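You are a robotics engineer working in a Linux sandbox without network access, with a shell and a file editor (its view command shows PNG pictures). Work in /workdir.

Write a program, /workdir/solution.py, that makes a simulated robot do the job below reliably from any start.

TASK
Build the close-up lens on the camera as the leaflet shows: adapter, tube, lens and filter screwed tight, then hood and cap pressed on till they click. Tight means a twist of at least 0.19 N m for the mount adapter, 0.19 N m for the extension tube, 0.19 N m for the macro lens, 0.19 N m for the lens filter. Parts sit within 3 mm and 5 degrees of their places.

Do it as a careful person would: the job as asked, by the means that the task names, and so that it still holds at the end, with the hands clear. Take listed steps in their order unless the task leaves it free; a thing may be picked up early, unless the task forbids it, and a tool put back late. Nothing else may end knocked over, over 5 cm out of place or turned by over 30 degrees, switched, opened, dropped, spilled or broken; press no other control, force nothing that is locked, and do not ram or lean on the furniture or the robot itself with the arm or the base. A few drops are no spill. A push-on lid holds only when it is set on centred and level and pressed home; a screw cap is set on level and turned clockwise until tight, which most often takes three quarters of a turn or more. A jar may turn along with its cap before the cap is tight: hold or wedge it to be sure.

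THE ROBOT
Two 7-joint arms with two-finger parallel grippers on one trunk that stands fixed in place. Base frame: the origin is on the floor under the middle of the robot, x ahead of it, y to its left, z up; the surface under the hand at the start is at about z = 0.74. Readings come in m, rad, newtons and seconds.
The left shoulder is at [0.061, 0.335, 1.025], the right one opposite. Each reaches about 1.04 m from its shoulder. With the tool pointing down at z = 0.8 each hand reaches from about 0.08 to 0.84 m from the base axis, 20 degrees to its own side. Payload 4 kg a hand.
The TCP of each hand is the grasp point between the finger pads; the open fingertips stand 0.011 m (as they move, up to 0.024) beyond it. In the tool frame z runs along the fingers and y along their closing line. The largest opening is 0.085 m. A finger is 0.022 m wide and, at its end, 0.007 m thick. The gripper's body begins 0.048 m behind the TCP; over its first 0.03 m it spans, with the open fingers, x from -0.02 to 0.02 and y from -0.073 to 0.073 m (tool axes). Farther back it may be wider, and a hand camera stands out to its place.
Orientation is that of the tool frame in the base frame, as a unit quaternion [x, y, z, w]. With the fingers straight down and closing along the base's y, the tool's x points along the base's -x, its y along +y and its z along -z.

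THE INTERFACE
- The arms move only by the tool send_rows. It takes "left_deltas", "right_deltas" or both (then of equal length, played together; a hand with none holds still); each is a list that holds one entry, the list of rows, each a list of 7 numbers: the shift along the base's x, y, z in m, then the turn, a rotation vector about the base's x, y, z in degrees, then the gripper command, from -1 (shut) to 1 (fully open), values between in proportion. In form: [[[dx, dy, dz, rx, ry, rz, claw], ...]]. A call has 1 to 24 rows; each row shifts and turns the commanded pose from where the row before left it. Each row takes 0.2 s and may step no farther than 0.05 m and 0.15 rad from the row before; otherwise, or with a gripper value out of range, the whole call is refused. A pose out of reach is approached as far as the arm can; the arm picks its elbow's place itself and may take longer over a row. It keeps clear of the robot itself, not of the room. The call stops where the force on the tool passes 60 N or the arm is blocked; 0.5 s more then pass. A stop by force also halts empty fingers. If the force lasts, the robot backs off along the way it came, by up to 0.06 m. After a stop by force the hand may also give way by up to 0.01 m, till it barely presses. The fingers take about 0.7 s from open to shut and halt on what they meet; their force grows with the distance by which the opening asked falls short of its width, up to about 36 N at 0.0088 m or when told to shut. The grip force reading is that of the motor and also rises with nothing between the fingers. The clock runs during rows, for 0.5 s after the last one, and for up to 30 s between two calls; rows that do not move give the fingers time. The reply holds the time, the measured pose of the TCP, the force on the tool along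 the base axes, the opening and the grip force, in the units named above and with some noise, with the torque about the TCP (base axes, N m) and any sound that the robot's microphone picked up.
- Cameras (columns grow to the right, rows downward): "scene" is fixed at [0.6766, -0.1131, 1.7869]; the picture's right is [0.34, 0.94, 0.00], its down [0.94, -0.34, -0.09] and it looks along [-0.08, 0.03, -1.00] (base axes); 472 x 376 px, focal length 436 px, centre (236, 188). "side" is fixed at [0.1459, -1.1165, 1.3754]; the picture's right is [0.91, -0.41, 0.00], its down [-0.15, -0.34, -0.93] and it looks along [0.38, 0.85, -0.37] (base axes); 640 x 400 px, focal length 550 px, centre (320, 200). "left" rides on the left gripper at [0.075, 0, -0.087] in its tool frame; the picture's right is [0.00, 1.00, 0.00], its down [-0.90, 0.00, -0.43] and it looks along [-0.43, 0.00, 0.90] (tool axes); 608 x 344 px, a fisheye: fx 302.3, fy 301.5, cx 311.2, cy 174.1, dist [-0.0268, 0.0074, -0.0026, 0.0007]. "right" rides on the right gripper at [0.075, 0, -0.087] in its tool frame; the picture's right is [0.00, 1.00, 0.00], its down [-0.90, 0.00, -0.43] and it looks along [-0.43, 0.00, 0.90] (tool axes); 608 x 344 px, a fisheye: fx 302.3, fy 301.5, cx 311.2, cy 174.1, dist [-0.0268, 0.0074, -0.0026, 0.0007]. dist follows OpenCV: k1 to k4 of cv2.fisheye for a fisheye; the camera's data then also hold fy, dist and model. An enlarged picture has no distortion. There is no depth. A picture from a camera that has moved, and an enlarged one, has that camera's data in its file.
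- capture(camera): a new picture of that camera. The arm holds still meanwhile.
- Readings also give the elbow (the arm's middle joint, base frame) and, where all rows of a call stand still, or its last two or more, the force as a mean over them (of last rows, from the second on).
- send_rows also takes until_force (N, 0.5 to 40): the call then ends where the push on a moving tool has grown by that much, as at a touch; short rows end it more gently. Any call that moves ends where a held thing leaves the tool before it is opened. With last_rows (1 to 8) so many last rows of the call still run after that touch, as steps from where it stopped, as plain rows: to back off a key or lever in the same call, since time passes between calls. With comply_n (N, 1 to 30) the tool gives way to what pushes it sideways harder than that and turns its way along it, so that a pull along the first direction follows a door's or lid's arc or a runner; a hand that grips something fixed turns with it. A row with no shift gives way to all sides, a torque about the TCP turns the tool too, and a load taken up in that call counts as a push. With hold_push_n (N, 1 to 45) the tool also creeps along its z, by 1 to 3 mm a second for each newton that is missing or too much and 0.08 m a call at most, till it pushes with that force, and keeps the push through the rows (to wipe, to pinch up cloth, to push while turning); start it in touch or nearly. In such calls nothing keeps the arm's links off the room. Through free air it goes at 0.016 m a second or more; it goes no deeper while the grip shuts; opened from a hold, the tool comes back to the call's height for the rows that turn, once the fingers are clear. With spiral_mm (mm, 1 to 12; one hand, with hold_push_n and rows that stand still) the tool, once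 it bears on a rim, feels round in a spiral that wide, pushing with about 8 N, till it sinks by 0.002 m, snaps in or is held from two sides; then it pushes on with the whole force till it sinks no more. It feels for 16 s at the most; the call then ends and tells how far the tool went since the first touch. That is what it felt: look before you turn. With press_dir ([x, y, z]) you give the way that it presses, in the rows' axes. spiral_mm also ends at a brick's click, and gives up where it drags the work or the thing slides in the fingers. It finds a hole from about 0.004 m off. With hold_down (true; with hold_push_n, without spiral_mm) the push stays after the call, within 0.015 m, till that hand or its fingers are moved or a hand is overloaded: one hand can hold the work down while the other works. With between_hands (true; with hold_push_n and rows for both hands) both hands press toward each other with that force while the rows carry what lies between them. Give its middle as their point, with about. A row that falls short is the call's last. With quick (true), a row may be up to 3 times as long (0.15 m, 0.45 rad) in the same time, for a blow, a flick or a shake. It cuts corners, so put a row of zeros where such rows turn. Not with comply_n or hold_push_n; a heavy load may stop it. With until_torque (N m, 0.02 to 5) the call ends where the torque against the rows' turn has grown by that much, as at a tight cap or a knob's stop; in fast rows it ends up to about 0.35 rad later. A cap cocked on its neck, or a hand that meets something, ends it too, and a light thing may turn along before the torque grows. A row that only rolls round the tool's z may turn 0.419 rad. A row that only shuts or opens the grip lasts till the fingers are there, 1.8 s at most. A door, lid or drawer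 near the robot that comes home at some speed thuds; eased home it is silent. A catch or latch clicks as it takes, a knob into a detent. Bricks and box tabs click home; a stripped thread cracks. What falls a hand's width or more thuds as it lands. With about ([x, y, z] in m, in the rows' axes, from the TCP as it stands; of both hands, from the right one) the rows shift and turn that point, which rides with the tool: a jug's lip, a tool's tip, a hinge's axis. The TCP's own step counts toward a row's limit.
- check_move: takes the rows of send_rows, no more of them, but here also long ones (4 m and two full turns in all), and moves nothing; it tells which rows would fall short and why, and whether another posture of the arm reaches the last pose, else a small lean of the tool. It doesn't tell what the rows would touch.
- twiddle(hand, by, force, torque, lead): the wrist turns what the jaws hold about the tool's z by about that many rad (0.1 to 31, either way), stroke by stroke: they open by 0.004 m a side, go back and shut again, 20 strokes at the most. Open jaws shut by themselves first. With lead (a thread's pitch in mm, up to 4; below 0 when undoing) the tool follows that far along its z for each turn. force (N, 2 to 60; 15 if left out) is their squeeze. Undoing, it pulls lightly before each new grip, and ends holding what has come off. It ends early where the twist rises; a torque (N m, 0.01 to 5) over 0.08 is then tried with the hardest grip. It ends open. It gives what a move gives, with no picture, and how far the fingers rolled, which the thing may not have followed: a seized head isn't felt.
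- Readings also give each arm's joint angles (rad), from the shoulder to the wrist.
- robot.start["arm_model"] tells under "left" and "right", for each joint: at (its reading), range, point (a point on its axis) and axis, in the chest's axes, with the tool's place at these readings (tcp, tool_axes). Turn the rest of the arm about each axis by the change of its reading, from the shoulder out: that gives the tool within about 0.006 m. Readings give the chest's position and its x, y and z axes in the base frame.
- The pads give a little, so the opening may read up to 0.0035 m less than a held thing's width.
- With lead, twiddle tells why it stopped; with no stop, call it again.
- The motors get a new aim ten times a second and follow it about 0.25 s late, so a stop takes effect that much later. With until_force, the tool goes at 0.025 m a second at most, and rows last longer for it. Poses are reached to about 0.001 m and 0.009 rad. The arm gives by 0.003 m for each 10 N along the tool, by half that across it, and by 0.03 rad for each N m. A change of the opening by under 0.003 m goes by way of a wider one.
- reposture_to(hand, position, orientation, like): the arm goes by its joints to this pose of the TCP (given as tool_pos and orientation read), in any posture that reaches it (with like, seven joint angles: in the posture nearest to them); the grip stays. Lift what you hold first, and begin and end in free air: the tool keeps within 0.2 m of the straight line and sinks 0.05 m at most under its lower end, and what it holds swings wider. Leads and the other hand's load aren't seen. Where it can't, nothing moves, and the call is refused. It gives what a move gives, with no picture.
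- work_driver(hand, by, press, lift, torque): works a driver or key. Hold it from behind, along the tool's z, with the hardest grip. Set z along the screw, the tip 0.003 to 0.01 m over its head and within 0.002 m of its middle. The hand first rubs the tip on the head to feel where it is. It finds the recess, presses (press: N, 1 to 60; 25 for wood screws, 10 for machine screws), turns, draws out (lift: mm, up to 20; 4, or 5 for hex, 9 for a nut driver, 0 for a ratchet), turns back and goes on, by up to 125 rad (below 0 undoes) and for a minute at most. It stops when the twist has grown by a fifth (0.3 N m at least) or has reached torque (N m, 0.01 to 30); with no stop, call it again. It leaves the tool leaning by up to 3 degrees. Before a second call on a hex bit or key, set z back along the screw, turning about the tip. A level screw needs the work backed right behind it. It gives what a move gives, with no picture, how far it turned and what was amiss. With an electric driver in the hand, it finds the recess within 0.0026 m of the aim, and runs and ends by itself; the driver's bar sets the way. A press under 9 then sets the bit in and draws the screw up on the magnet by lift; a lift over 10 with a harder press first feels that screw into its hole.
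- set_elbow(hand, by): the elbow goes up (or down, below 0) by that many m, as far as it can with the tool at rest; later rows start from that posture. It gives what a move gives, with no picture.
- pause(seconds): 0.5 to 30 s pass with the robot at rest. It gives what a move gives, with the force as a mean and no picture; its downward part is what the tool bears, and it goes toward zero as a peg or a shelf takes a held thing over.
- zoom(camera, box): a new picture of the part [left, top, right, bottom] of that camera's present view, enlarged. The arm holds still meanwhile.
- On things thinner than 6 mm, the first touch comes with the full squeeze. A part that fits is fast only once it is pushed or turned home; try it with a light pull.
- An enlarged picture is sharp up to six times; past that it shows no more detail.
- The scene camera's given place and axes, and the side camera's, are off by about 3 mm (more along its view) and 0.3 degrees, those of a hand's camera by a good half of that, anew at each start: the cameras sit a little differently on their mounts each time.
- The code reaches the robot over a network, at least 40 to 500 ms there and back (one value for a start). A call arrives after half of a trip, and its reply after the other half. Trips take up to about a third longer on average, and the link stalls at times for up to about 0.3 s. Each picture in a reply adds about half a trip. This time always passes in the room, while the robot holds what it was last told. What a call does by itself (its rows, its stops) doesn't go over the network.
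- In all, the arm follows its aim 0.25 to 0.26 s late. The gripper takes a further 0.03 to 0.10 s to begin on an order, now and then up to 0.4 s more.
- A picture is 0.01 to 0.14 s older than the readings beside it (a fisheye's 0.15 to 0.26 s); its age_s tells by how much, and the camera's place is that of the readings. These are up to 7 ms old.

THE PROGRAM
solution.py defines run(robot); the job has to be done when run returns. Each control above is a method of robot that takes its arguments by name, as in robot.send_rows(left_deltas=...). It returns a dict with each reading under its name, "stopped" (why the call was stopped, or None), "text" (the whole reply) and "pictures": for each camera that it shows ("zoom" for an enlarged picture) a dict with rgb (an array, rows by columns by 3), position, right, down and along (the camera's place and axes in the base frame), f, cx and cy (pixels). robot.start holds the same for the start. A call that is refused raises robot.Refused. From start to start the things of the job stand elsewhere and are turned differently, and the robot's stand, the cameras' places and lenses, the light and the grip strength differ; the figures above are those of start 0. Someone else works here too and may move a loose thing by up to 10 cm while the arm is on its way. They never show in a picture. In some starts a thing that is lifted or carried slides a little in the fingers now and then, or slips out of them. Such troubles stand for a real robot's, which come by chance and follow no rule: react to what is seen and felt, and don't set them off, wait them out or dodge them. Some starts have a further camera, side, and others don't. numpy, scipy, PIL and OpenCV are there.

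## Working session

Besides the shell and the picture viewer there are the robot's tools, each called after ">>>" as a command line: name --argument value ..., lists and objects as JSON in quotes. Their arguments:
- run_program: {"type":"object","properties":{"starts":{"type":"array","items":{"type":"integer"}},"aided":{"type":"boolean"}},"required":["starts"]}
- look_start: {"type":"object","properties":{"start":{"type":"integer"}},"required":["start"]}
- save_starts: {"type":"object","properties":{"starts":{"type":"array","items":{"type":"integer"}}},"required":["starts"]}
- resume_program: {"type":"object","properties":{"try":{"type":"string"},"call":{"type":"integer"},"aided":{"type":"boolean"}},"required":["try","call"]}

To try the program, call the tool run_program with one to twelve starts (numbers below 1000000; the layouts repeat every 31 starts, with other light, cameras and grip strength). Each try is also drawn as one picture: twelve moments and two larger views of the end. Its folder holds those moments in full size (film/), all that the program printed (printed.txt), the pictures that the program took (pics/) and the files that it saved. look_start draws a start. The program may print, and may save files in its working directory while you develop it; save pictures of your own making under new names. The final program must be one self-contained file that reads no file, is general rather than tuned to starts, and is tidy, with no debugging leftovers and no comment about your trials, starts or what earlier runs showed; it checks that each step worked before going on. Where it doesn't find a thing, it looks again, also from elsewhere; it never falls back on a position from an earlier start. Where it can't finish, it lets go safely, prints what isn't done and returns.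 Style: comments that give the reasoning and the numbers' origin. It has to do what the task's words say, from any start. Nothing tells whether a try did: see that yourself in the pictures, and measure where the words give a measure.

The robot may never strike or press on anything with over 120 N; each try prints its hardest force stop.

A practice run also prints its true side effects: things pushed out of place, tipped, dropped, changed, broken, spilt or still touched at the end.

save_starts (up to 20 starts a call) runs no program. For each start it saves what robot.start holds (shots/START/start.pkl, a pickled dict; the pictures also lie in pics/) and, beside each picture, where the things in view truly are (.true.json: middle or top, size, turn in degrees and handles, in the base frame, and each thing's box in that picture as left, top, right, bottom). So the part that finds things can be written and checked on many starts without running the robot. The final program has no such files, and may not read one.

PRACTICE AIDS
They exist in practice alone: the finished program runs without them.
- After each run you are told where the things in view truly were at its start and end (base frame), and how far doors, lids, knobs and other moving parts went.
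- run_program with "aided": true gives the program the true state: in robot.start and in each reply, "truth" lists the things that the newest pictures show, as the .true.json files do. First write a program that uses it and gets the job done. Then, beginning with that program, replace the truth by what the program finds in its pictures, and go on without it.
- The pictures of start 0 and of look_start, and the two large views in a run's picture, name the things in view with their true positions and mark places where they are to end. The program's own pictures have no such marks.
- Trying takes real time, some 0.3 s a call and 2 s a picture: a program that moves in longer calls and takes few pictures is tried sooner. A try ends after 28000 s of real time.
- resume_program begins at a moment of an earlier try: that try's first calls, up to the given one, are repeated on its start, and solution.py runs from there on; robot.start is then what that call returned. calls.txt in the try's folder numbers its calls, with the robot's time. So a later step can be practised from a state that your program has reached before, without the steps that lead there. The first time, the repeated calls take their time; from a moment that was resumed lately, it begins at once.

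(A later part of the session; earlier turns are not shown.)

```bash
cd /workdir && cat dev/wrap.py; echo ------; cat dev/wrap_flip.py; echo -----; ls runs | tail -30
```

```text
# ================= development logging (not part of the final program) =================
import sys as _sys, time as _time, pickle as _pickle, traceback as _tb, os as _os
np.set_printoptions(precision=3, suppress=True, linewidth=220)
Pose.__repr__ = lambda s: '(%.1f %.1f %.1f tilt %.1f az %.0f)' % (*(s.middle * 1000), s.tilt, np.degrees(np.arctan2(s.axis[1], s.axis[0])))
Part.__repr__ = lambda s: s.name.split()[-1]
Hand.__repr__ = lambda s: s.name
Picture.__repr__ = lambda s: 'pic%d' % getattr(s, 'index', -1)
_LOG = open('log.txt', 'w', buffering=1); _S = dict(depth=0, link=None, truth={}, pics=[], quiet=0, job=None)
def _say(*a):
    print('%6.1f' % (_S['link'].readings['time'] if _S['link'] else 0), ' ' * _S['depth'], *a, file=_LOG)
def _true(part):
    t = _S['truth'].get(part.name)
    return '' if not t else 'TRUE %s tilt %s' % (np.round(np.array(t['centre']) * 1000).astype(int), t['tilt'])
def _short(x):
    if isinstance(x, Stance): return 'St(%s c%.1f p%s tilt%.0f roll%.0f o%.0f)' % (x.hand, x.cost, np.round(x.position * 1000).astype(int), angle(x.rotation[:, 2], -UP), x.hand.posture(x.position, x.rotation)[2], x.opening * 1000)
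    if isinstance(x, list) and x and isinstance(x[0], Stance): return '[%d: %s]' % (len(x), _short(x[0]))
    if isinstance(x, (HeightMap, Site, Job)): return ''
    if isinstance(x, list) and len(x) > 3: return '[%s..%s]' % (_short(x[0]), len(x))
    if isinstance(x, tuple): return '(' + ' '.join(_short(y) for y in x) + ')'
    if isinstance(x, dict): return '{' + ', '.join('%s:%s' % (k, _short(v)) for k, v in x.items()) + '}'
    if isinstance(x, (float, np.floating)): return '%.4g' % x
    return str(x).replace('\n', '')[:150]
def _trace(owner, name, leaf=False):
    f = owner[name] if isinstance(owner, dict) else getattr(owner, name)
    def g(*a, **k):
        if _S['quiet']: return f(*a, **k)
        head = name + ' ' + ' '.join(_short(x) for x in a)
        if not leaf: _say('>', head)
        _S['depth'] += 1; _S['quiet'] += leaf; t0 = _time.process_time()
        try: r = f(*a, **k)
        except Exception as e:
            _S['depth'] -= 1; _S['quiet'] -= leaf; _say('!', name, repr(e)); raise
        _S['depth'] -= 1; _S['quiet'] -= leaf; dt = _time.process_time() - t0
        parts = [x for x in a if isinstance(x, Part)]
        if leaf or r is not None: _say('=', head if leaf else name, '->', _short(r), _true(parts[0]) if parts else '', '%.0fs' % dt if dt > 2 else '')
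        if name == 'search':
            for p, (pose, q) in r.items(): _say('     ', p, pose, '%.2f' % q, _true(p))
        if name == 'calibrate': _say('camera_error', a[1].camera_error * 1000, 'centre', a[0].site.centre * 1000, _S['truth'].get('lens parts board', {}).get('centre'))
        return r
    if isinstance(owner, dict): owner[name] = g
    else: setattr(owner, name, g)
for _n in 'fit best_fit search settle pickups deliveries'.split(): _trace(globals(), _n, True)
for _n in 'go_to find_stack_anew calibrate survey inspect locate approach pick_up make_room measure_grip deliver set_in set_down hand_over straddle screw press fasten recover finish'.split():
    if hasattr(Job, _n): _trace(Job, _n)
_call = Link.call
def _logged(self, control, **k):
    _S['link'] = self
    _aim = next((h.aim + np.sum(k[h.name + '_deltas'][0], 0)[:3] for h in _S['job'].hands if h.name + '_deltas' in k), None) if control == 'send_rows' else None
    r = _call(self, control, **k)
    t = r.get('truth')
    if t:
        _S['truth'].update({x['name']: x for x in (t['things'] if isinstance(t, dict) else t)})
    hand = k.get('hand') or k.get('camera') or [n for n in ('left', 'right') if n + '_deltas' in k][0]
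    if control == 'check_move':
        if 'short' in r['text']: _say('  check:', r['text'][:230])
    elif control in ('zoom', 'capture'):
        p = dict(r['pictures']['zoom' if control == 'zoom' else hand]); p['rgb'] = cv2.imencode('.png', p['rgb'])[1]; job = _S['job']
        h = next((x for x in job.hands if x.name == hand), None)
        _S['pics'].append(dict(pic=p, truth=t or [], time=self.readings['time'], hand=h and hand, p=h and h.position, q=h and h.reading('orientation'), w=h and h.reading('grip_width'), err=h and h.camera_error.copy(),
                               centre=job.site and job.site.centre.copy(), axes=job.site and job.site.axes.copy(), built=job.site and len(job.site.built)))
    else:
        g = lambda n: np.array(self.readings[hand + '_' + n]); R = Rotation.from_quat(g('orientation')).as_matrix()
        opts = {a: b for a, b in k.items() if 'deltas' not in a and a not in ('hand', 'like', 'orientation')}
        n = len(k[hand + '_deltas'][0]) if control == 'send_rows' else control
        _say('  .', hand[0], n, opts or '', np.round(g('tool_pos') * 1000, 1), 't%.1f' % angle(R[:, 2], -UP), 'F', g('force'), 'Mz %.2f' % g('moment')[2], 'w%.1f' % (g('grip_width') * 1000), 'j', np.round(g('joint angles')[[1, 2, 5, 6]], 1),
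             'd', np.round((g('tool_pos') - _aim) * 1000, 1) if _aim is not None else '', (r.get('stopped') or '')[:75], *['%s=%s' % (a, r[a]) for a in ('heard', 'fingers rolled') if r.get(a)])
    if control in ('zoom', 'capture', 'check_move') and r.get('heard'): _say('heard=', r['heard'])
    return r
Link.call = _logged
_pinit = Picture.__init__
def _pi(self, *a, **k):
    _pinit(self, *a, **k); self.index = len(_S['pics']) - 1
Picture.__init__ = _pi
_jinit = Job.__init__
def _ji(self, robot):
    _jinit(self, robot); _S['job'] = self; _S['link'] = self.link
Job.__init__ = _ji
_run = run
def run(robot):
    try: _run(robot)
    except BaseException as e:
        _tb.print_exc(file=_LOG); print('CRASH', repr(e))
    finally:
        _pickle.dump(dict(D=_S['pics']), open('data.pkl', 'wb'))
------


# ================= development logging (not part of the final program) =================
import sys as _sys, time as _time, pickle as _pickle, traceback as _tb, os as _os
np.set_printoptions(precision=3, suppress=True, linewidth=220)
Pose.__repr__ = lambda s: '(%.1f %.1f %.1f tilt %.1f az %.0f)' % (*(s.middle * 1000), s.tilt, np.degrees(np.arctan2(s.axis[1], s.axis[0])))
Part.__repr__ = lambda s: s.name.split()[-1]
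Hand.__repr__ = lambda s: s.name
Picture.__repr__ = lambda s: 'pic%d' % getattr(s, 'index', -1)
_LOG = open('log.txt', 'w', buffering=1); _S = dict(depth=0, link=None, truth={}, pics=[], quiet=0, job=None)
def _say(*a):
    print('%6.1f' % (_S['link'].readings['time'] if _S['link'] else 0), ' ' * _S['depth'], *a, file=_LOG)
def _true(part):
    t = _S['truth'].get(part.name)
    return '' if not t else 'TRUE %s tilt %s' % (np.round(np.array(t['centre']) * 1000).astype(int), t['tilt'])
def _short(x):
    if isinstance(x, Stance): return 'St(%s c%.1f p%s tilt%.0f roll%.0f o%.0f)' % (x.hand, x.cost, np.round(x.position * 1000).astype(int), angle(x.rotation[:, 2], -UP), x.hand.posture(x.position, x.rotation)[2], x.opening * 1000)
    if isinstance(x, list) and x and isinstance(x[0], Stance): return '[%d: %s]' % (len(x), _short(x[0]))
    if isinstance(x, (HeightMap, Site, Job)): return ''
    if isinstance(x, list) and len(x) > 3: return '[%s..%s]' % (_short(x[0]), len(x))
    if isinstance(x, tuple): return '(' + ' '.join(_short(y) for y in x) + ')'
    if isinstance(x, dict): return '{' + ', '.join('%s:%s' % (k, _short(v)) for k, v in x.items()) + '}'
    if isinstance(x, (float, np.floating)): return '%.4g' % x
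    return str(x).replace('\n', '')[:150]
def _trace(owner, name, leaf=False):
    f = owner[name] if isinstance(owner, dict) else getattr(owner, name)
    def g(*a, **k):
        if _S['quiet']: return f(*a, **k)
        head = name + ' ' + ' '.join(_short(x) for x in a)
        if not leaf: _say('>', head)
        _S['depth'] += 1; _S['quiet'] += leaf; t0 = _time.process_time()
        try: r = f(*a, **k)
        except Exception as e:
            _S['depth'] -= 1; _S['quiet'] -= leaf; _say('!', name, repr(e)); raise
        _S['depth'] -= 1; _S['quiet'] -= leaf; dt = _time.process_time() - t0
        parts = [x for x in a if isinstance(x, Part)]
        if leaf or r is not None: _say('=', head if leaf else name, '->', _short(r), _true(parts[0]) if parts else '', '%.0fs' % dt if dt > 2 else '')
        if name == 'search':
            for p, (pose, q) in r.items(): _say('     ', p, pose, '%.2f' % q, _true(p))
        if name == 'calibrate': _say('camera_error', a[1].camera_error * 1000, 'centre', a[0].site.centre * 1000, _S['truth'].get('lens parts board', {}).get('centre'))
        return r
    if isinstance(owner, dict): owner[name] = g
    else: setattr(owner, name, g)
for _n in 'fit best_fit search settle pickups deliveries'.split(): _trace(globals(), _n, True)
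for _n in 'go_to find_stack_anew calibrate survey inspect locate approach pick_up make_room measure_grip deliver set_in set_down hand_over straddle screw press fasten recover finish'.split():
    if hasattr(Job, _n): _trace(Job, _n)
_call = Link.call
def _logged(self, control, **k):
    _S['link'] = self
    _aim = next((h.aim + np.sum(k[h.name + '_deltas'][0], 0)[:3] for h in _S['job'].hands if h.name + '_deltas' in k), None) if control == 'send_rows' else None
    r = _call(self, control, **k)
    t = r.get('truth')
    if t:
        _S['truth'].update({x['name']: x for x in (t['things'] if isinstance(t, dict) else t)})
    hand = k.get('hand') or k.get('camera') or [n for n in ('left', 'right') if n + '_deltas' in k][0]
    if control == 'check_move':
        if 'short' in r['text']: _say('  check:', r['text'][:230])
    elif control in ('zoom', 'capture'):
        p = dict(r['pictures']['zoom' if control == 'zoom' else hand]); p['rgb'] = cv2.imencode('.png', p['rgb'])[1]; job = _S['job']
        h = next((x for x in job.hands if x.name == hand), None)
        _S['pics'].append(dict(pic=p, truth=t or [], time=self.readings['time'], hand=h and hand, p=h and h.position, q=h and h.reading('orientation'), w=h and h.reading('grip_width'), err=h and h.camera_error.copy(),
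                               centre=job.site and job.site.centre.copy(), axes=job.site and job.site.axes.copy(), built=job.site and len(job.site.built)))
    else:
        g = lambda n: np.array(self.readings[hand + '_' + n]); R = Rotation.from_quat(g('orientation')).as_matrix()
        opts = {a: b for a, b in k.items() if 'deltas' not in a and a not in ('hand', 'like', 'orientation')}
        n = len(k[hand + '_deltas'][0]) if control == 'send_rows' else control
        _say('  .', hand[0], n, opts or '', np.round(g('tool_pos') * 1000, 1), 't%.1f' % angle(R[:, 2], -UP), 'F', g('force'), 'Mz %.2f' % g('moment')[2], 'w%.1f' % (g('grip_width') * 1000), 'j', np.round(g('joint angles')[[1, 2, 5, 6]], 1),
             'd', np.round((g('tool_pos') - _aim) * 1000, 1) if _aim is not None else '', (r.get('stopped') or '')[:75], *['%s=%s' % (a, r[a]) for a in ('heard', 'fingers rolled') if r.get(a)])
    if control in ('zoom', 'capture', 'check_move') and r.get('heard'): _say('heard=', r['heard'])
    return r
Link.call = _logged
_pinit = Picture.__init__
def _pi(self, *a, **k):
    _pinit(self, *a, **k); self.index = len(_S['pics']) - 1
Picture.__init__ = _pi
_jinit = Job.__init__
def _ji(self, robot):
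    _jinit(self, robot); _S['job'] = self; _S['link'] = self.link
Job.__init__ = _ji
_run = run
def run(robot):
    try: _run(robot)
    except BaseException as e:
        _tb.print_exc(file=_LOG); print('CRASH', repr(e))
    finally:
        _pickle.dump(dict(D=_S['pics']), open('data.pkl', 'wb'))

# harness: in starts 1 and 2, lay each part down inverted and let the program turn it upright again
_build = Job.build
def _holder(job): return next((h for h in job.hands if h.part), None)
def _flip_build(job):
    n = int(_os.getcwd().split('start')[-1])
    if n not in (1, 2): return _build(job)
    job.prepare()
    for part in (PARTS if n == 1 else PARTS[::-1]):
        try:
            job.site.due = part
            job.pick_up(part, job.locate(part)); hand = _holder(job); job.measure_grip(hand)
            if angle(hand.grip.axis, -UP) > 25:
                job.site.due = None; job.deliver(hand); job.site.due = part
                job.pick_up(part, job.locate(part)); hand = _holder(job); job.measure_grip(hand)
            hand.grip = Pose(hand.grip.middle, -hand.grip.axis)
            job.measure_grip = lambda h: True
            job.hand_over(hand); job.site.due = None; job.deliver(_holder(job)); del job.measure_grip
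            _say('FLIPPED', part); job.site.due = part
            for _ in range(5):
                job.attempt(lambda: job.step(part)); hand = _holder(job)
                if hand and angle(hand.grip.axis, -UP) < 70: break
            job.site.due = None; job.deliver(hand); _say('RESTORED', part, job.locate(part))
        except Setback as e:
            print('harness', part, e); job.__dict__.pop('measure_grip', None); job.attempt(job.recover); job.finish()
Job.build = _flip_build
-----
012_start4
012_start6
012_start8
013_start0
013_start17
013_start3
013_start30
014_start0
014_start13
014_start17
014_start19
014_start22
014_start26
014_start3
014_start30
014_start4
014_start62
014_start7
014_start9
015_start0
015_start1
015_start13
015_start17
015_start2
015_start22
015_start26
015_start3
015_start4
015_start62
015_start9
```

```bash
cd /workdir/runs && for s in 0 9 13 3 62 22 17 26; do echo "=== $s"; grep -n -B4 -A3 "heard=" 015_start$s/log.txt | grep -v go_to | cut -c1-230 | head -40; done
```

```text
=== 0
560-1056.3    = best_fit filter [(646.5 -68.9 899.0 tilt 0.0 az 0)] [pic87] [0.002, 0.002, 0.0004] 0.5 -> ((646.3 -68.7 899.3 tilt 0.2 az 96) 0.9515) TRUE [646 -69 899] tilt 0 
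561-1056.3    > set_down  St(right c0.4 p[644 -70 932] tilt8 roll206 o72) (646.3 -68.7 917.1 tilt 0.0 az 0)
562-1061.8       . r 11 {'until_force': 5} [644.4 -69.9 954.5] t7.9 F [ 0.1  0.1 -0.3] Mz 0.05 w53.1 j [ 0.8  0.1  1.2 -0.4] d [ 0.3 -0.3  0.6] 
563-1063.5       . r 4 {'until_force': 5} [644.6 -69.9 939.7] t7.9 F [ 0.2 -0.3 -0.3] Mz -0.02 w53.1 j [ 0.8  0.1  1.2 -0.4] d [ 0.5 -0.3 -0.2] 
564:1066.7       . r 14 {'until_force': 3} [644.2 -69.7 930.3] t7.5 F [-0.1 -0.2  0.3] Mz 0.01 w53.1 j [ 0.8  0.1  1.2 -0.4] d [ 0.1 -0.1  2.4] stopped in row 12 (right hand): the force on the tool changed by as much as heard=snap
565-1067.9       . r 1  [644.2 -69.7 930.4] t7.5 F [ 0.6 -0.2 -1. ] Mz 0.02 w72.3 j [ 0.8  0.1  1.2 -0.4] d [0.  0.  0.1] 
566-1069.7       . r 4 {'until_force': 5} [643.1 -69.3 945.6] t7.5 F [ 0.7 -1.4  0.1] Mz 0.02 w72.3 j [ 0.8  0.1  1.2 -0.4] d [-1.1  0.5  0.3] 
567-1069.7  > locate  hood
--
653-1157.4    = approach -> (646.7 -68.9 934.6 tilt 0.2 az -176) TRUE [646 -70 935] tilt 0 
654-1157.4   = straddle -> right TRUE [646 -70 935] tilt 0 
655-1157.4   > press  right cap (646.6 -68.8 934.2 tilt 0.4 az 154)
656-1159.3      . r 1  [646.9 -68.2 954.7] t0.1 F [-0.6  0.6  0.6] Mz 0.01 w55.1 j [ 0.9 -0.1  1.5  0.3] d [0.2 0.5 0.4] 
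657:1161.2      . r 6 {'hold_push_n': 12} [647.3 -68.5 953.2] t0.4 F [-2.1 -1.1 11.1] Mz -0.01 w55.1 j [ 0.9 -0.   1.5  0.3] d [ 0.5  0.1 -1.2]  heard=snap
658-1162.8     . r 1  [647.1 -68.6 953.3] t0.4 F [-0.5  0.  -1.1] Mz 0.02 w69.8 j [ 0.9 -0.   1.5  0.3] d [-0.2 -0.1  0.1] 
659-1164.5     . r 4 {'until_force': 5} [647.2 -68.6 959.1] t0.3 F [-0.3  0.   1. ] Mz -0.01 w69.8 j [ 0.9 -0.1  1.5  0.3] d [-0.  -0.1 -9.1] 
660-1164.5   > locate  cap
=== 9
538- 952.4    = best_fit filter [(597.0 -118.9 899.0 tilt 0.0 az 0)] [pic83] [0.002, 0.002, 0.0004] 0.5 -> ((596.4 -120.0 898.9 tilt 0.2 az -179) 0.9686) TRUE [ 596 -120  899] tilt 0 
539- 952.4    > set_down  St(left c0.7 p[ 596 -118  936] tilt14 roll156 o72) (596.4 -120.0 917.1 tilt 0.0 az 0)
540- 957.4       . l 11 {'until_force': 5} [ 596.1 -118.4  957. ] t14.0 F [-0.1 -0.6 -0.3] Mz 0.00 w54.1 j [0.9 0.2 1.2 0.5] d [ 0.6  0.8 -0.7] 
541- 958.9       . l 4 {'until_force': 5} [ 595.5 -118.6  943.8] t14.0 F [-1.  -0.5  0.1] Mz -0.01 w54.1 j [0.9 0.2 1.2 0.5] d [-0.   0.6  0.1] 
542: 962.1       . l 15 {'until_force': 3} [ 595.4 -119.3  934.1] t13.9 F [ 0.1 -1.3 -0.4] Mz -0.01 w54.1 j [0.9 0.2 1.2 0.5] d [-0.1 -0.1  2.4] stopped in row 13 (left hand): the force on the tool changed by as much as  heard=sna
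543- 963.1       . l 1  [ 596.  -118.8  935.5] t13.9 F [ 0.5 -0.2  1. ] Mz 0.00 w72.2 j [0.9 0.2 1.2 0.5] d [0.6 0.5 1.4] 
544- 964.7       . l 4 {'until_force': 5} [ 595.7 -118.9  949.9] t13.9 F [0.6 1.1 0.6] Mz -0.01 w72.2 j [0.9 0.2 1.2 0.5] d [0.2 0.3 0.5] 
545- 964.7  > locate  hood
--
633-1050.9    = approach -> (596.6 -118.6 934.8 tilt 0.4 az -136) TRUE [ 596 -119  935] tilt 0 
634-1050.9   = straddle -> right TRUE [ 596 -119  935] tilt 0 
635-1050.9   > press  right cap (597.0 -118.6 934.8 tilt 0.1 az -82)
636-1052.4      . r 1  [ 597.  -119.3  954.8] t0.4 F [ 0.7 -0.2  2.6] Mz -0.02 w55.6 j [ 0.7 -0.1  1.3  0.3] d [ 0.3 -0.6  0.2] 
637:1054.2      . r 6 {'hold_push_n': 12} [ 596.8 -118.9  953.6] t0.3 F [-2.6 -1.1 11.2] Mz -0.01 w55.6 j [ 0.7 -0.1  1.3  0.3] d [ 0.1 -0.  -1. ]  heard=snap
638-1055.8     . r 1  [ 596.7 -119.   953.6] t0.4 F [-0.4  0.6  1. ] Mz -0.01 w70.5 j [ 0.7 -0.1  1.3  0.3] d [-0.1 -0.1  0. ] 
639-1057.4     . r 4 {'until_force': 5} [ 596.8 -119.4  961.8] t0.4 F [-0.4 -0.3 -0.5] Mz 0.05 w70.5 j [ 0.7 -0.1  1.3  0.3] d [ 0.  -0.5 -6.8] 
640-1057.4   > locate  cap
=== 13
515- 948.7    = best_fit filter [(595.2 -19.9 899.0 tilt 0.0 az 0)] [pic79] [0.002, 0.002, 0.0004] 0.5 -> ((596.1 -19.2 898.8 tilt 0.4 az -172) 0.8812) TRUE [596 -20 899] tilt 0 
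516- 948.7    > set_down  St(left c0.2 p[595 -20 932] tilt1 roll193 o72) (596.1 -19.2 917.1 tilt 0.0 az 0)
517- 952.5       . l 8 {'until_force': 5} [595.9 -19.8 954.3] t0.8 F [-0.5  0.   0. ] Mz -0.02 w54.0 j [ 0.9  0.2  1.5 -0.2] d [-0.4 -0.7 -0.1] 
518- 954.0       . l 4 {'until_force': 5} [595.7 -19.3 940.3] t1.2 F [-0.4  0.7  0.1] Mz -0.02 w54.0 j [ 0.9  0.2  1.4 -0.2] d [-0.6 -0.2 -0.1] 
519: 957.3       . l 14 {'until_force': 3} [596.  -19.5 930.4] t0.8 F [-1.1 -0.3  0.8] Mz -0.01 w54.0 j [ 0.9  0.2  1.4 -0.2] d [-0.3 -0.4  2. ] stopped in row 13 (left hand): the force on the tool changed by as much as  heard=sna
520- 958.3       . l 1  [596.  -19.4 930.3] t0.8 F [ 0.3 -0.1 -0.6] Mz -0.01 w72.3 j [ 0.9  0.2  1.4 -0.2] d [ 0.   0.1 -0.1] 
521- 959.9       . l 4 {'until_force': 5} [596.5 -18.8 945.9] t0.8 F [ 0.5 -0.1 -0.7] Mz 0.00 w72.3 j [ 0.9  0.2  1.4 -0.2] d [0.5 0.6 0.5] 
522- 959.9  > locate  hood
--
610-1044.0    = approach -> (595.1 -19.9 935.0 tilt 0.2 az -142) TRUE [596 -20 935] tilt 0 
611-1044.0   = straddle -> right TRUE [596 -20 935] tilt 0 
612-1044.0   > press  right cap (595.0 -20.2 935.6 tilt 0.6 az 56)
613-1045.7      . r 1  [595.1 -20.6 955.4] t0.3 F [-0.8  0.  -1.1] Mz -0.02 w55.9 j [ 0.8 -0.1  1.4  0.3] d [ 0.1 -0.4  0.6] 
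614:1047.5      . r 6 {'hold_push_n': 12} [595.7 -20.  953.8] t0.6 F [-0.8 -0.5 11.2] Mz -0.03 w55.9 j [ 0.8 -0.1  1.4  0.3] d [ 0.7  0.3 -1.1]  heard=snap
615-1049.0     . r 1  [595.7 -20.1 953.9] t0.6 F [-0.1 -0.7  0.9] Mz -0.02 w70.8 j [ 0.8 -0.1  1.4  0.3] d [ 0.  -0.1  0.1] 
616-1050.6     . r 4 {'until_force': 5} [594.9 -20.7 959.8] t0.3 F [-0.2 -0.9  0.5] Mz 0.00 w70.8 j [ 0.8 -0.1  1.4  0.3] d [-0.8 -0.7 -9. ] 
617-1050.6   > locate  cap
=== 3
537-1047.5       . r 11 {'until_force': 5} [ 694.9 -120.1  953.9] t7.0 F [-0.5 -0.6  0.1] Mz 0.01 w53.3 j [ 0.9 -0.   1.3 -0.2] d [ 0.2 -0.5  0.7] 
538-1049.3       . r 4 {'until_force': 5} [ 694.9 -119.8  940.5] t7.0 F [ 0.5 -0.5 -0.3] Mz -0.02 w53.3 j [ 0.9 -0.   1.3 -0.2] d [ 0.2 -0.2  1.3] 
539-1052.1       . r 15 {'until_force': 3} [ 695.2 -119.8  933. ] t7.0 F [-0.2 -1.2 -0.6] Mz 0.02 w53.3 j [ 0.9 -0.   1.3 -0.2] d [ 0.5 -0.2  5.8] stopped in row 10 (right hand): the force on the tool changed by as much as
540-1053.6       . r 3 {'until_force': 5} [ 694.8 -119.9  939.6] t7.0 F [-1.   0.7 -0.4] Mz -0.04 w53.3 j [ 0.9 -0.   1.3 -0.2] d [ 0.1 -0.3  0.4] 
541:1057.0       . r 15 {'until_force': 3} [ 695.1 -120.2  930.1] t6.8 F [ 0.8 -0.8  0.2] Mz 0.03 w53.3 j [ 0.9 -0.   1.3 -0.2] d [ 0.4 -0.6  2.9] stopped in row 13 (right hand): the force on the tool changed by as much as heard=s
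542-1058.3       . r 1  [ 694.7 -119.   931.2] t6.9 F [ 0.8  0.7 -0.4] Mz 0.00 w72.4 j [ 0.9 -0.   1.3 -0.2] d [-0.4  1.2  1.1] 
543-1060.1       . r 4 {'until_force': 5} [ 694.3 -119.2  945.6] t6.9 F [ 0.  -0.4  0. ] Mz -0.01 w72.4 j [ 0.9 -0.   1.3 -0.2] d [-0.7  0.7  0.2] 
544-1060.1  > locate  hood
--
632-1159.1    = approach -> (697.0 -119.8 934.8 tilt 0.2 az -99) TRUE [ 696 -120  935] tilt 0 
633-1159.1   = straddle -> right TRUE [ 696 -120  935] tilt 0 
634-1159.1   > press  right cap (696.5 -119.9 935.0 tilt 0.1 az -138)
635-1161.1      . r 1  [ 696.9 -120.1  953.4] t0.5 F [-0.5  0.4 -0.1] Mz -0.02 w55.0 j [ 1.  -0.1  1.6  0.4] d [-0.1 -0.1 -0.7] 
636:1163.1      . r 6 {'hold_push_n': 12} [ 696.7 -119.7  951.9] t0.7 F [-1.1  1.  10.4] Mz 0.00 w55.0 j [ 1.  -0.1  1.6  0.4] d [-0.3  0.3 -2.1]  heard=snap
637-1165.0     . r 1  [ 696.5 -119.8  951.9] t0.7 F [-0.3  0.2  0.2] Mz -0.01 w70.6 j [ 1.  -0.1  1.6  0.4] d [-0.2 -0.1  0. ] 
638-1166.8     . r 4 {'until_force': 5} [ 697.2 -121.1  957.8] t0.2 F [ 0.3 -0.5 -0.7] Mz 0.03 w70.6 j [ 1.  -0.1  1.6  0.4] d [ 0.6 -1.4 -9.1] 
639-1166.8   > locate  cap
=== 62
650-1098.7    = best_fit filter [(644.8 -69.3 899.0 tilt 0.0 az 0)] [pic115] [0.002, 0.002, 0.0004] 0.5 -> ((644.9 -69.3 899.5 tilt 0.2 az 114) 0.9594) TRUE [646 -69 899] tilt 0 
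651-1098.7    > set_down  St(right c0.9 p[642 -70 931] tilt7 roll206 o72) (644.9 -69.3 917.1 tilt 0.0 az 0)
652-1103.4       . r 11 {'until_force': 5} [643.1 -69.6 952.9] t7.3 F [ 0.2 -0.6  0.9] Mz 0.00 w52.9 j [ 0.8 -0.   1.2 -0.5] d [ 0.6 -0.2 -0.1] 
653-1105.0       . r 4 {'until_force': 5} [642.9 -69.6 938.9] t7.2 F [0.1 0.  0.3] Mz -0.04 w52.9 j [ 0.8 -0.   1.2 -0.5] d [ 0.4 -0.2 -0.1] 
654:1107.9       . r 14 {'until_force': 3} [642.1 -69.6 929.7] t7.2 F [ 0.6 -0.2  0.5] Mz 0.00 w52.9 j [ 0.8 -0.   1.2 -0.5] d [-0.4 -0.2  2.7] stopped in row 12 (right hand): the force on the tool changed by as much as heard=snap
655-1108.9       . r 1  [643.3 -69.3 929.6] t7.2 F [ 0.3 -0.5 -1.1] Mz 0.01 w72.1 j [ 0.8 -0.   1.2 -0.5] d [ 1.2  0.3 -0.1] 
656-1110.5       . r 4 {'until_force': 5} [642.5 -69.9 945.1] t7.2 F [-0.3  0.3  0.2] Mz 0.03 w72.1 j [ 0.8 -0.   1.2 -0.5] d [ 0.1 -0.3  0.4] 
657-1110.5  > locate  hood
--
745-1189.8    = approach -> (644.9 -69.2 935.2 tilt 0.2 az 175) TRUE [646 -69 935] tilt 0 
746-1189.8   = straddle -> right TRUE [646 -69 935] tilt 0 
747-1189.8   > press  right cap (644.9 -69.6 934.9 tilt 0.3 az 82)
748-1191.8      . r 1  [645.5 -69.3 954.5] t0.0 F [-0.8  0.3  1.8] Mz 0.00 w55.4 j [ 0.9 -0.1  1.5  0.2] d [0.3 0.2 0.1] 
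749:1193.6      . r 6 {'hold_push_n': 12} [645.7 -69.4 953.2] t0.2 F [-3.  -0.3 11.5] Mz 0.01 w55.4 j [ 0.9 -0.1  1.5  0.2] d [ 0.4  0.  -1.2]  heard=snap
750-1195.0     . r 1  [645.4 -69.5 953.2] t0.2 F [-0.2 -0.7  0.8] Mz -0.01 w70.4 j [ 0.9 -0.1  1.5  0.2] d [-0.3 -0.1  0. ] 
751-1196.5     . r 4 {'until_force': 5} [645.5 -69.3 960.1] t0.3 F [-0.5 -0.6  0.3] Mz -0.02 w70.4 j [ 0.9 -0.1  1.5  0.2] d [-0.1  0.1 -8.1] 
752-1196.5   > locate  cap
=== 22
508- 940.3    = best_fit filter [(594.2 -118.1 899.0 tilt 0.0 az 0)] [pic79] [0.002, 0.002, 0.0004] 0.5 -> ((595.1 -118.6 899.0 tilt 0.1 az 73) 0.9232) TRUE [ 596 -119  899] tilt 0 
509- 940.3    > set_down  St(right c0.0 p[ 595 -119  931] tilt0 roll202 o72) (595.1 -118.6 917.1 tilt 0.0 az 0)
510- 944.3       . r 8 {'until_force': 5} [ 596.  -119.3  953.6] t0.5 F [0.3 0.  0. ] Mz -0.02 w53.8 j [ 0.7  0.   1.3 -0.4] d [-0.2  0.5  0. ] 
511- 945.9       . r 4 {'until_force': 5} [ 597.1 -120.2  940. ] t0.5 F [0.2 0.5 0.5] Mz 0.01 w53.8 j [ 0.7  0.   1.3 -0.4] d [ 0.9 -0.4  0.4] 
512: 949.4       . r 15 {'until_force': 3} [ 596.3 -119.7  930.1] t0.5 F [0.5 1.2 0.1] Mz -0.01 w53.8 j [ 0.7  0.   1.2 -0.4] d [0.1 0.1 2.5] stopped in row 14 (right hand): the force on the tool changed by as much as heard=snap
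513- 950.5       . r 1  [ 596.2 -119.7  930. ] t0.5 F [-0.2 -0.1 -0.3] Mz -0.01 w72.1 j [ 0.7  0.   1.2 -0.4] d [-0.1  0.  -0.1] 
514- 952.1       . r 4 {'until_force': 5} [ 596.2 -119.4  945.9] t0.5 F [0.2 0.6 0. ] Mz 0.02 w72.1 j [ 0.7  0.   1.3 -0.4] d [-0.1  0.3  0.8] 
515- 952.1  > locate  hood
--
604-1044.2    = approach -> (594.7 -118.2 934.9 tilt 0.3 az -164) TRUE [ 595 -119  935] tilt 0 
605-1044.2   = straddle -> right TRUE [ 595 -119  935] tilt 0 
606-1044.2   > press  right cap (594.7 -118.1 934.4 tilt 0.6 az 19)
607-1046.0      . r 1  [ 595.7 -118.2  955.9] t0.2 F [ 1.2 -0.9 -0.4] Mz 0.01 w55.2 j [ 0.7 -0.1  1.3  0.3] d [1.  0.  1.1] 
608:1047.8      . r 6 {'hold_push_n': 12} [ 596.6 -118.2  954.4] t0.5 F [-1.3 -2.8 10.6] Mz -0.03 w55.2 j [ 0.7 -0.1  1.3  0.3] d [ 1.6  0.  -0.7]  heard=snap
609-1049.3     . r 1  [ 596.4 -118.3  954.5] t0.5 F [0.  0.6 1.1] Mz 0.02 w69.8 j [ 0.7 -0.1  1.3  0.3] d [-0.2 -0.1  0.1] 
610-1051.0     . r 4 {'until_force': 5} [ 595.3 -118.2  960.9] t0.2 F [-0.2  0.3 -0.2] Mz 0.01 w69.8 j [ 0.7 -0.1  1.3  0.3] d [-1.2  0.  -8.5] 
611-1051.0   > locate  cap
=== 17
555-1057.5    = best_fit filter [(645.6 -20.5 899.0 tilt 0.0 az 0)] [pic94] [0.002, 0.002, 0.0004] 0.5 -> ((645.9 -19.4 899.0 tilt 0.2 az -96) 0.9416) TRUE [646 -20 899] tilt 0 
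556-1057.5    > set_down  St(left c0.7 p[640 -21 935] tilt15 roll218 o72) (645.9 -19.4 917.1 tilt 0.0 az 0)
557-1063.3       . l 11 {'until_force': 5} [640.2 -19.4 956. ] t14.6 F [ 0.1  0.7 -0.5] Mz 0.04 w53.4 j [ 0.8  0.3  1.2 -0.5] d [-0.5  0.4 -0.7] 
558-1065.1       . l 4 {'until_force': 5} [640.5 -19.7 943.2] t15.2 F [-0.4 -0.2  0.8] Mz 0.02 w53.4 j [ 0.8  0.3  1.1 -0.5] d [-0.2  0.1  0.5] 
559:1068.7       . l 15 {'until_force': 3} [641.  -20.1 933.5] t14.6 F [ 0.7 -0.8  0. ] Mz -0.02 w53.4 j [ 0.8  0.3  1.1 -0.5] d [ 0.3 -0.3  2.8] stopped in row 14 (left hand): the force on the tool changed by as much as  heard=sn
560-1069.9       . l 1  [641.  -20.  933.4] t14.6 F [ 0.2  0.4 -0.1] Mz -0.01 w72.8 j [ 0.8  0.3  1.1 -0.5] d [ 0.   0.1 -0.1] 
561-1071.7       . l 4 {'until_force': 5} [641.6 -19.8 948.3] t14.6 F [-0.6 -0.4  0.1] Mz 0.02 w72.8 j [ 0.8  0.3  1.2 -0.5] d [ 0.6  0.3 -0.2] 
562-1071.7  > locate  hood
--
649-1168.8    = approach -> (645.6 -20.3 934.7 tilt 0.4 az -135) TRUE [646 -20 935] tilt 0 
650-1168.8   = straddle -> right TRUE [646 -20 935] tilt 0 
651-1168.8   > press  right cap (645.7 -20.1 934.7 tilt 0.4 az -160)
652-1170.7      . r 1  [646.2 -20.  955.1] t0.1 F [-0.8 -0.3  2.1] Mz 0.01 w55.5 j [ 1.  -0.4  1.6  0.3] d [0.3 0.3 0.6] 
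653:1172.7      . r 6 {'hold_push_n': 12} [645.4 -19.9 953.6] t0.5 F [-0.4  1.1 10.8] Mz 0.00 w55.5 j [ 1.  -0.4  1.6  0.3] d [-0.5  0.3 -1. ]  heard=snap
654:1174.3     . r 1  [645.1 -20.1 953.5] t0.5 F [ 1.1 -0.5  0.3] Mz 0.01 w70.5 j [ 1.  -0.4  1.6  0.3] d [-0.3 -0.2 -0.1]  heard=pop
655-1176.1     . r 4 {'until_force': 5} [644.9 -21.1 960.4] t0.1 F [-0.7  0.2  0.4] Mz -0.03 w70.5 j [ 1.  -0.4  1.6  0.3] d [-0.4 -1.1 -8.2] 
656-1176.1   > locate  cap
657-1176.1    > inspect  cap (645.7 -20.1 934.7 tilt 0.4 az -160)
=== 26
554-1054.0    = best_fit filter [(646.1 131.0 899.0 tilt 0.0 az 0)] [pic84] [0.002, 0.002, 0.0004] 0.5 -> ((645.6 131.1 898.7 tilt 0.0 az -95) 0.934) TRUE [645 131 899] tilt 0 
555-1054.0    > set_down  St(left c0.0 p[645 131 933] tilt1 roll199 o72) (645.6 131.1 917.1 tilt 0.0 az 0)
556-1059.3       . l 11 {'until_force': 5} [645.2 129.7 955.4] t0.7 F [-0.9  0.1 -0.9] Mz 0.00 w53.8 j [ 0.8 -0.   1.4 -0.3] d [ 0.6 -1.7  0.6] 
557-1060.9       . l 4 {'until_force': 5} [645.4 130.8 941.4] t0.7 F [ 0.3 -0.2  0.1] Mz 0.02 w53.8 j [ 0.8 -0.1  1.4 -0.3] d [ 0.8 -0.6  0.6] 
558:1064.4       . l 15 {'until_force': 3} [644.9 131.3 931. ] t0.6 F [-1.1 -0.2 -0.9] Mz 0.04 w53.8 j [ 0.8 -0.   1.3 -0.3] d [ 0.3 -0.1  2.2] stopped in row 14 (left hand): the force on the tool changed by as much as  heard=snap
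559-1065.5       . l 1  [645.3 131.8 931.4] t0.6 F [-1.1 -0.1 -0.1] Mz -0.02 w72.1 j [ 0.8 -0.   1.3 -0.3] d [0.4 0.5 0.4] 
560-1067.2       . l 4 {'until_force': 5} [645.7 130.7 947.2] t0.6 F [-0.3  0.2 -0.5] Mz -0.01 w72.1 j [ 0.8 -0.   1.4 -0.3] d [ 0.7 -0.7  1.1] 
561-1067.2  > locate  hood
--
650-1163.6    = approach -> (646.3 130.6 934.8 tilt 0.1 az -134) TRUE [646 131 935] tilt 0 
651-1163.6   = straddle -> left TRUE [646 131 935] tilt 0 
652-1163.6   > press  left cap (646.2 130.5 935.8 tilt 0.5 az 12)
653-1165.8      . l 1  [646.2 130.2 955.3] t0.3 F [0.1 0.7 2.2] Mz -0.02 w56.0 j [ 0.8 -0.1  1.4  0.3] d [ 0.1 -0.2  0.6] 
654:1167.7      . l 6 {'hold_push_n': 12} [646.7 130.2 953.6] t0.2 F [-1.7  1.9 12.4] Mz 0.00 w56.0 j [ 0.8 -0.1  1.4  0.3] d [ 0.6 -0.2 -1.2]  heard=snap, pop
655-1169.5      . l 6 {'hold_push_n': 18} [646.8 130.1 953.6] t0.4 F [-2.9  1.4 16.8] Mz -0.02 w56.0 j [ 0.8 -0.1  1.4  0.3] d [ 0.1 -0.1  0. ] 
656-1171.4      . l 6 {'hold_push_n': 24} [646.9 130.  953.5] t0.6 F [-5.1  2.6 23.4] Mz 0.00 w56.0 j [ 0.8 -0.1  1.4  0.3] d [ 0.1 -0.1 -0.1] 
657-1171.4   ! press Setback('the hood cap has not clicked in')
```

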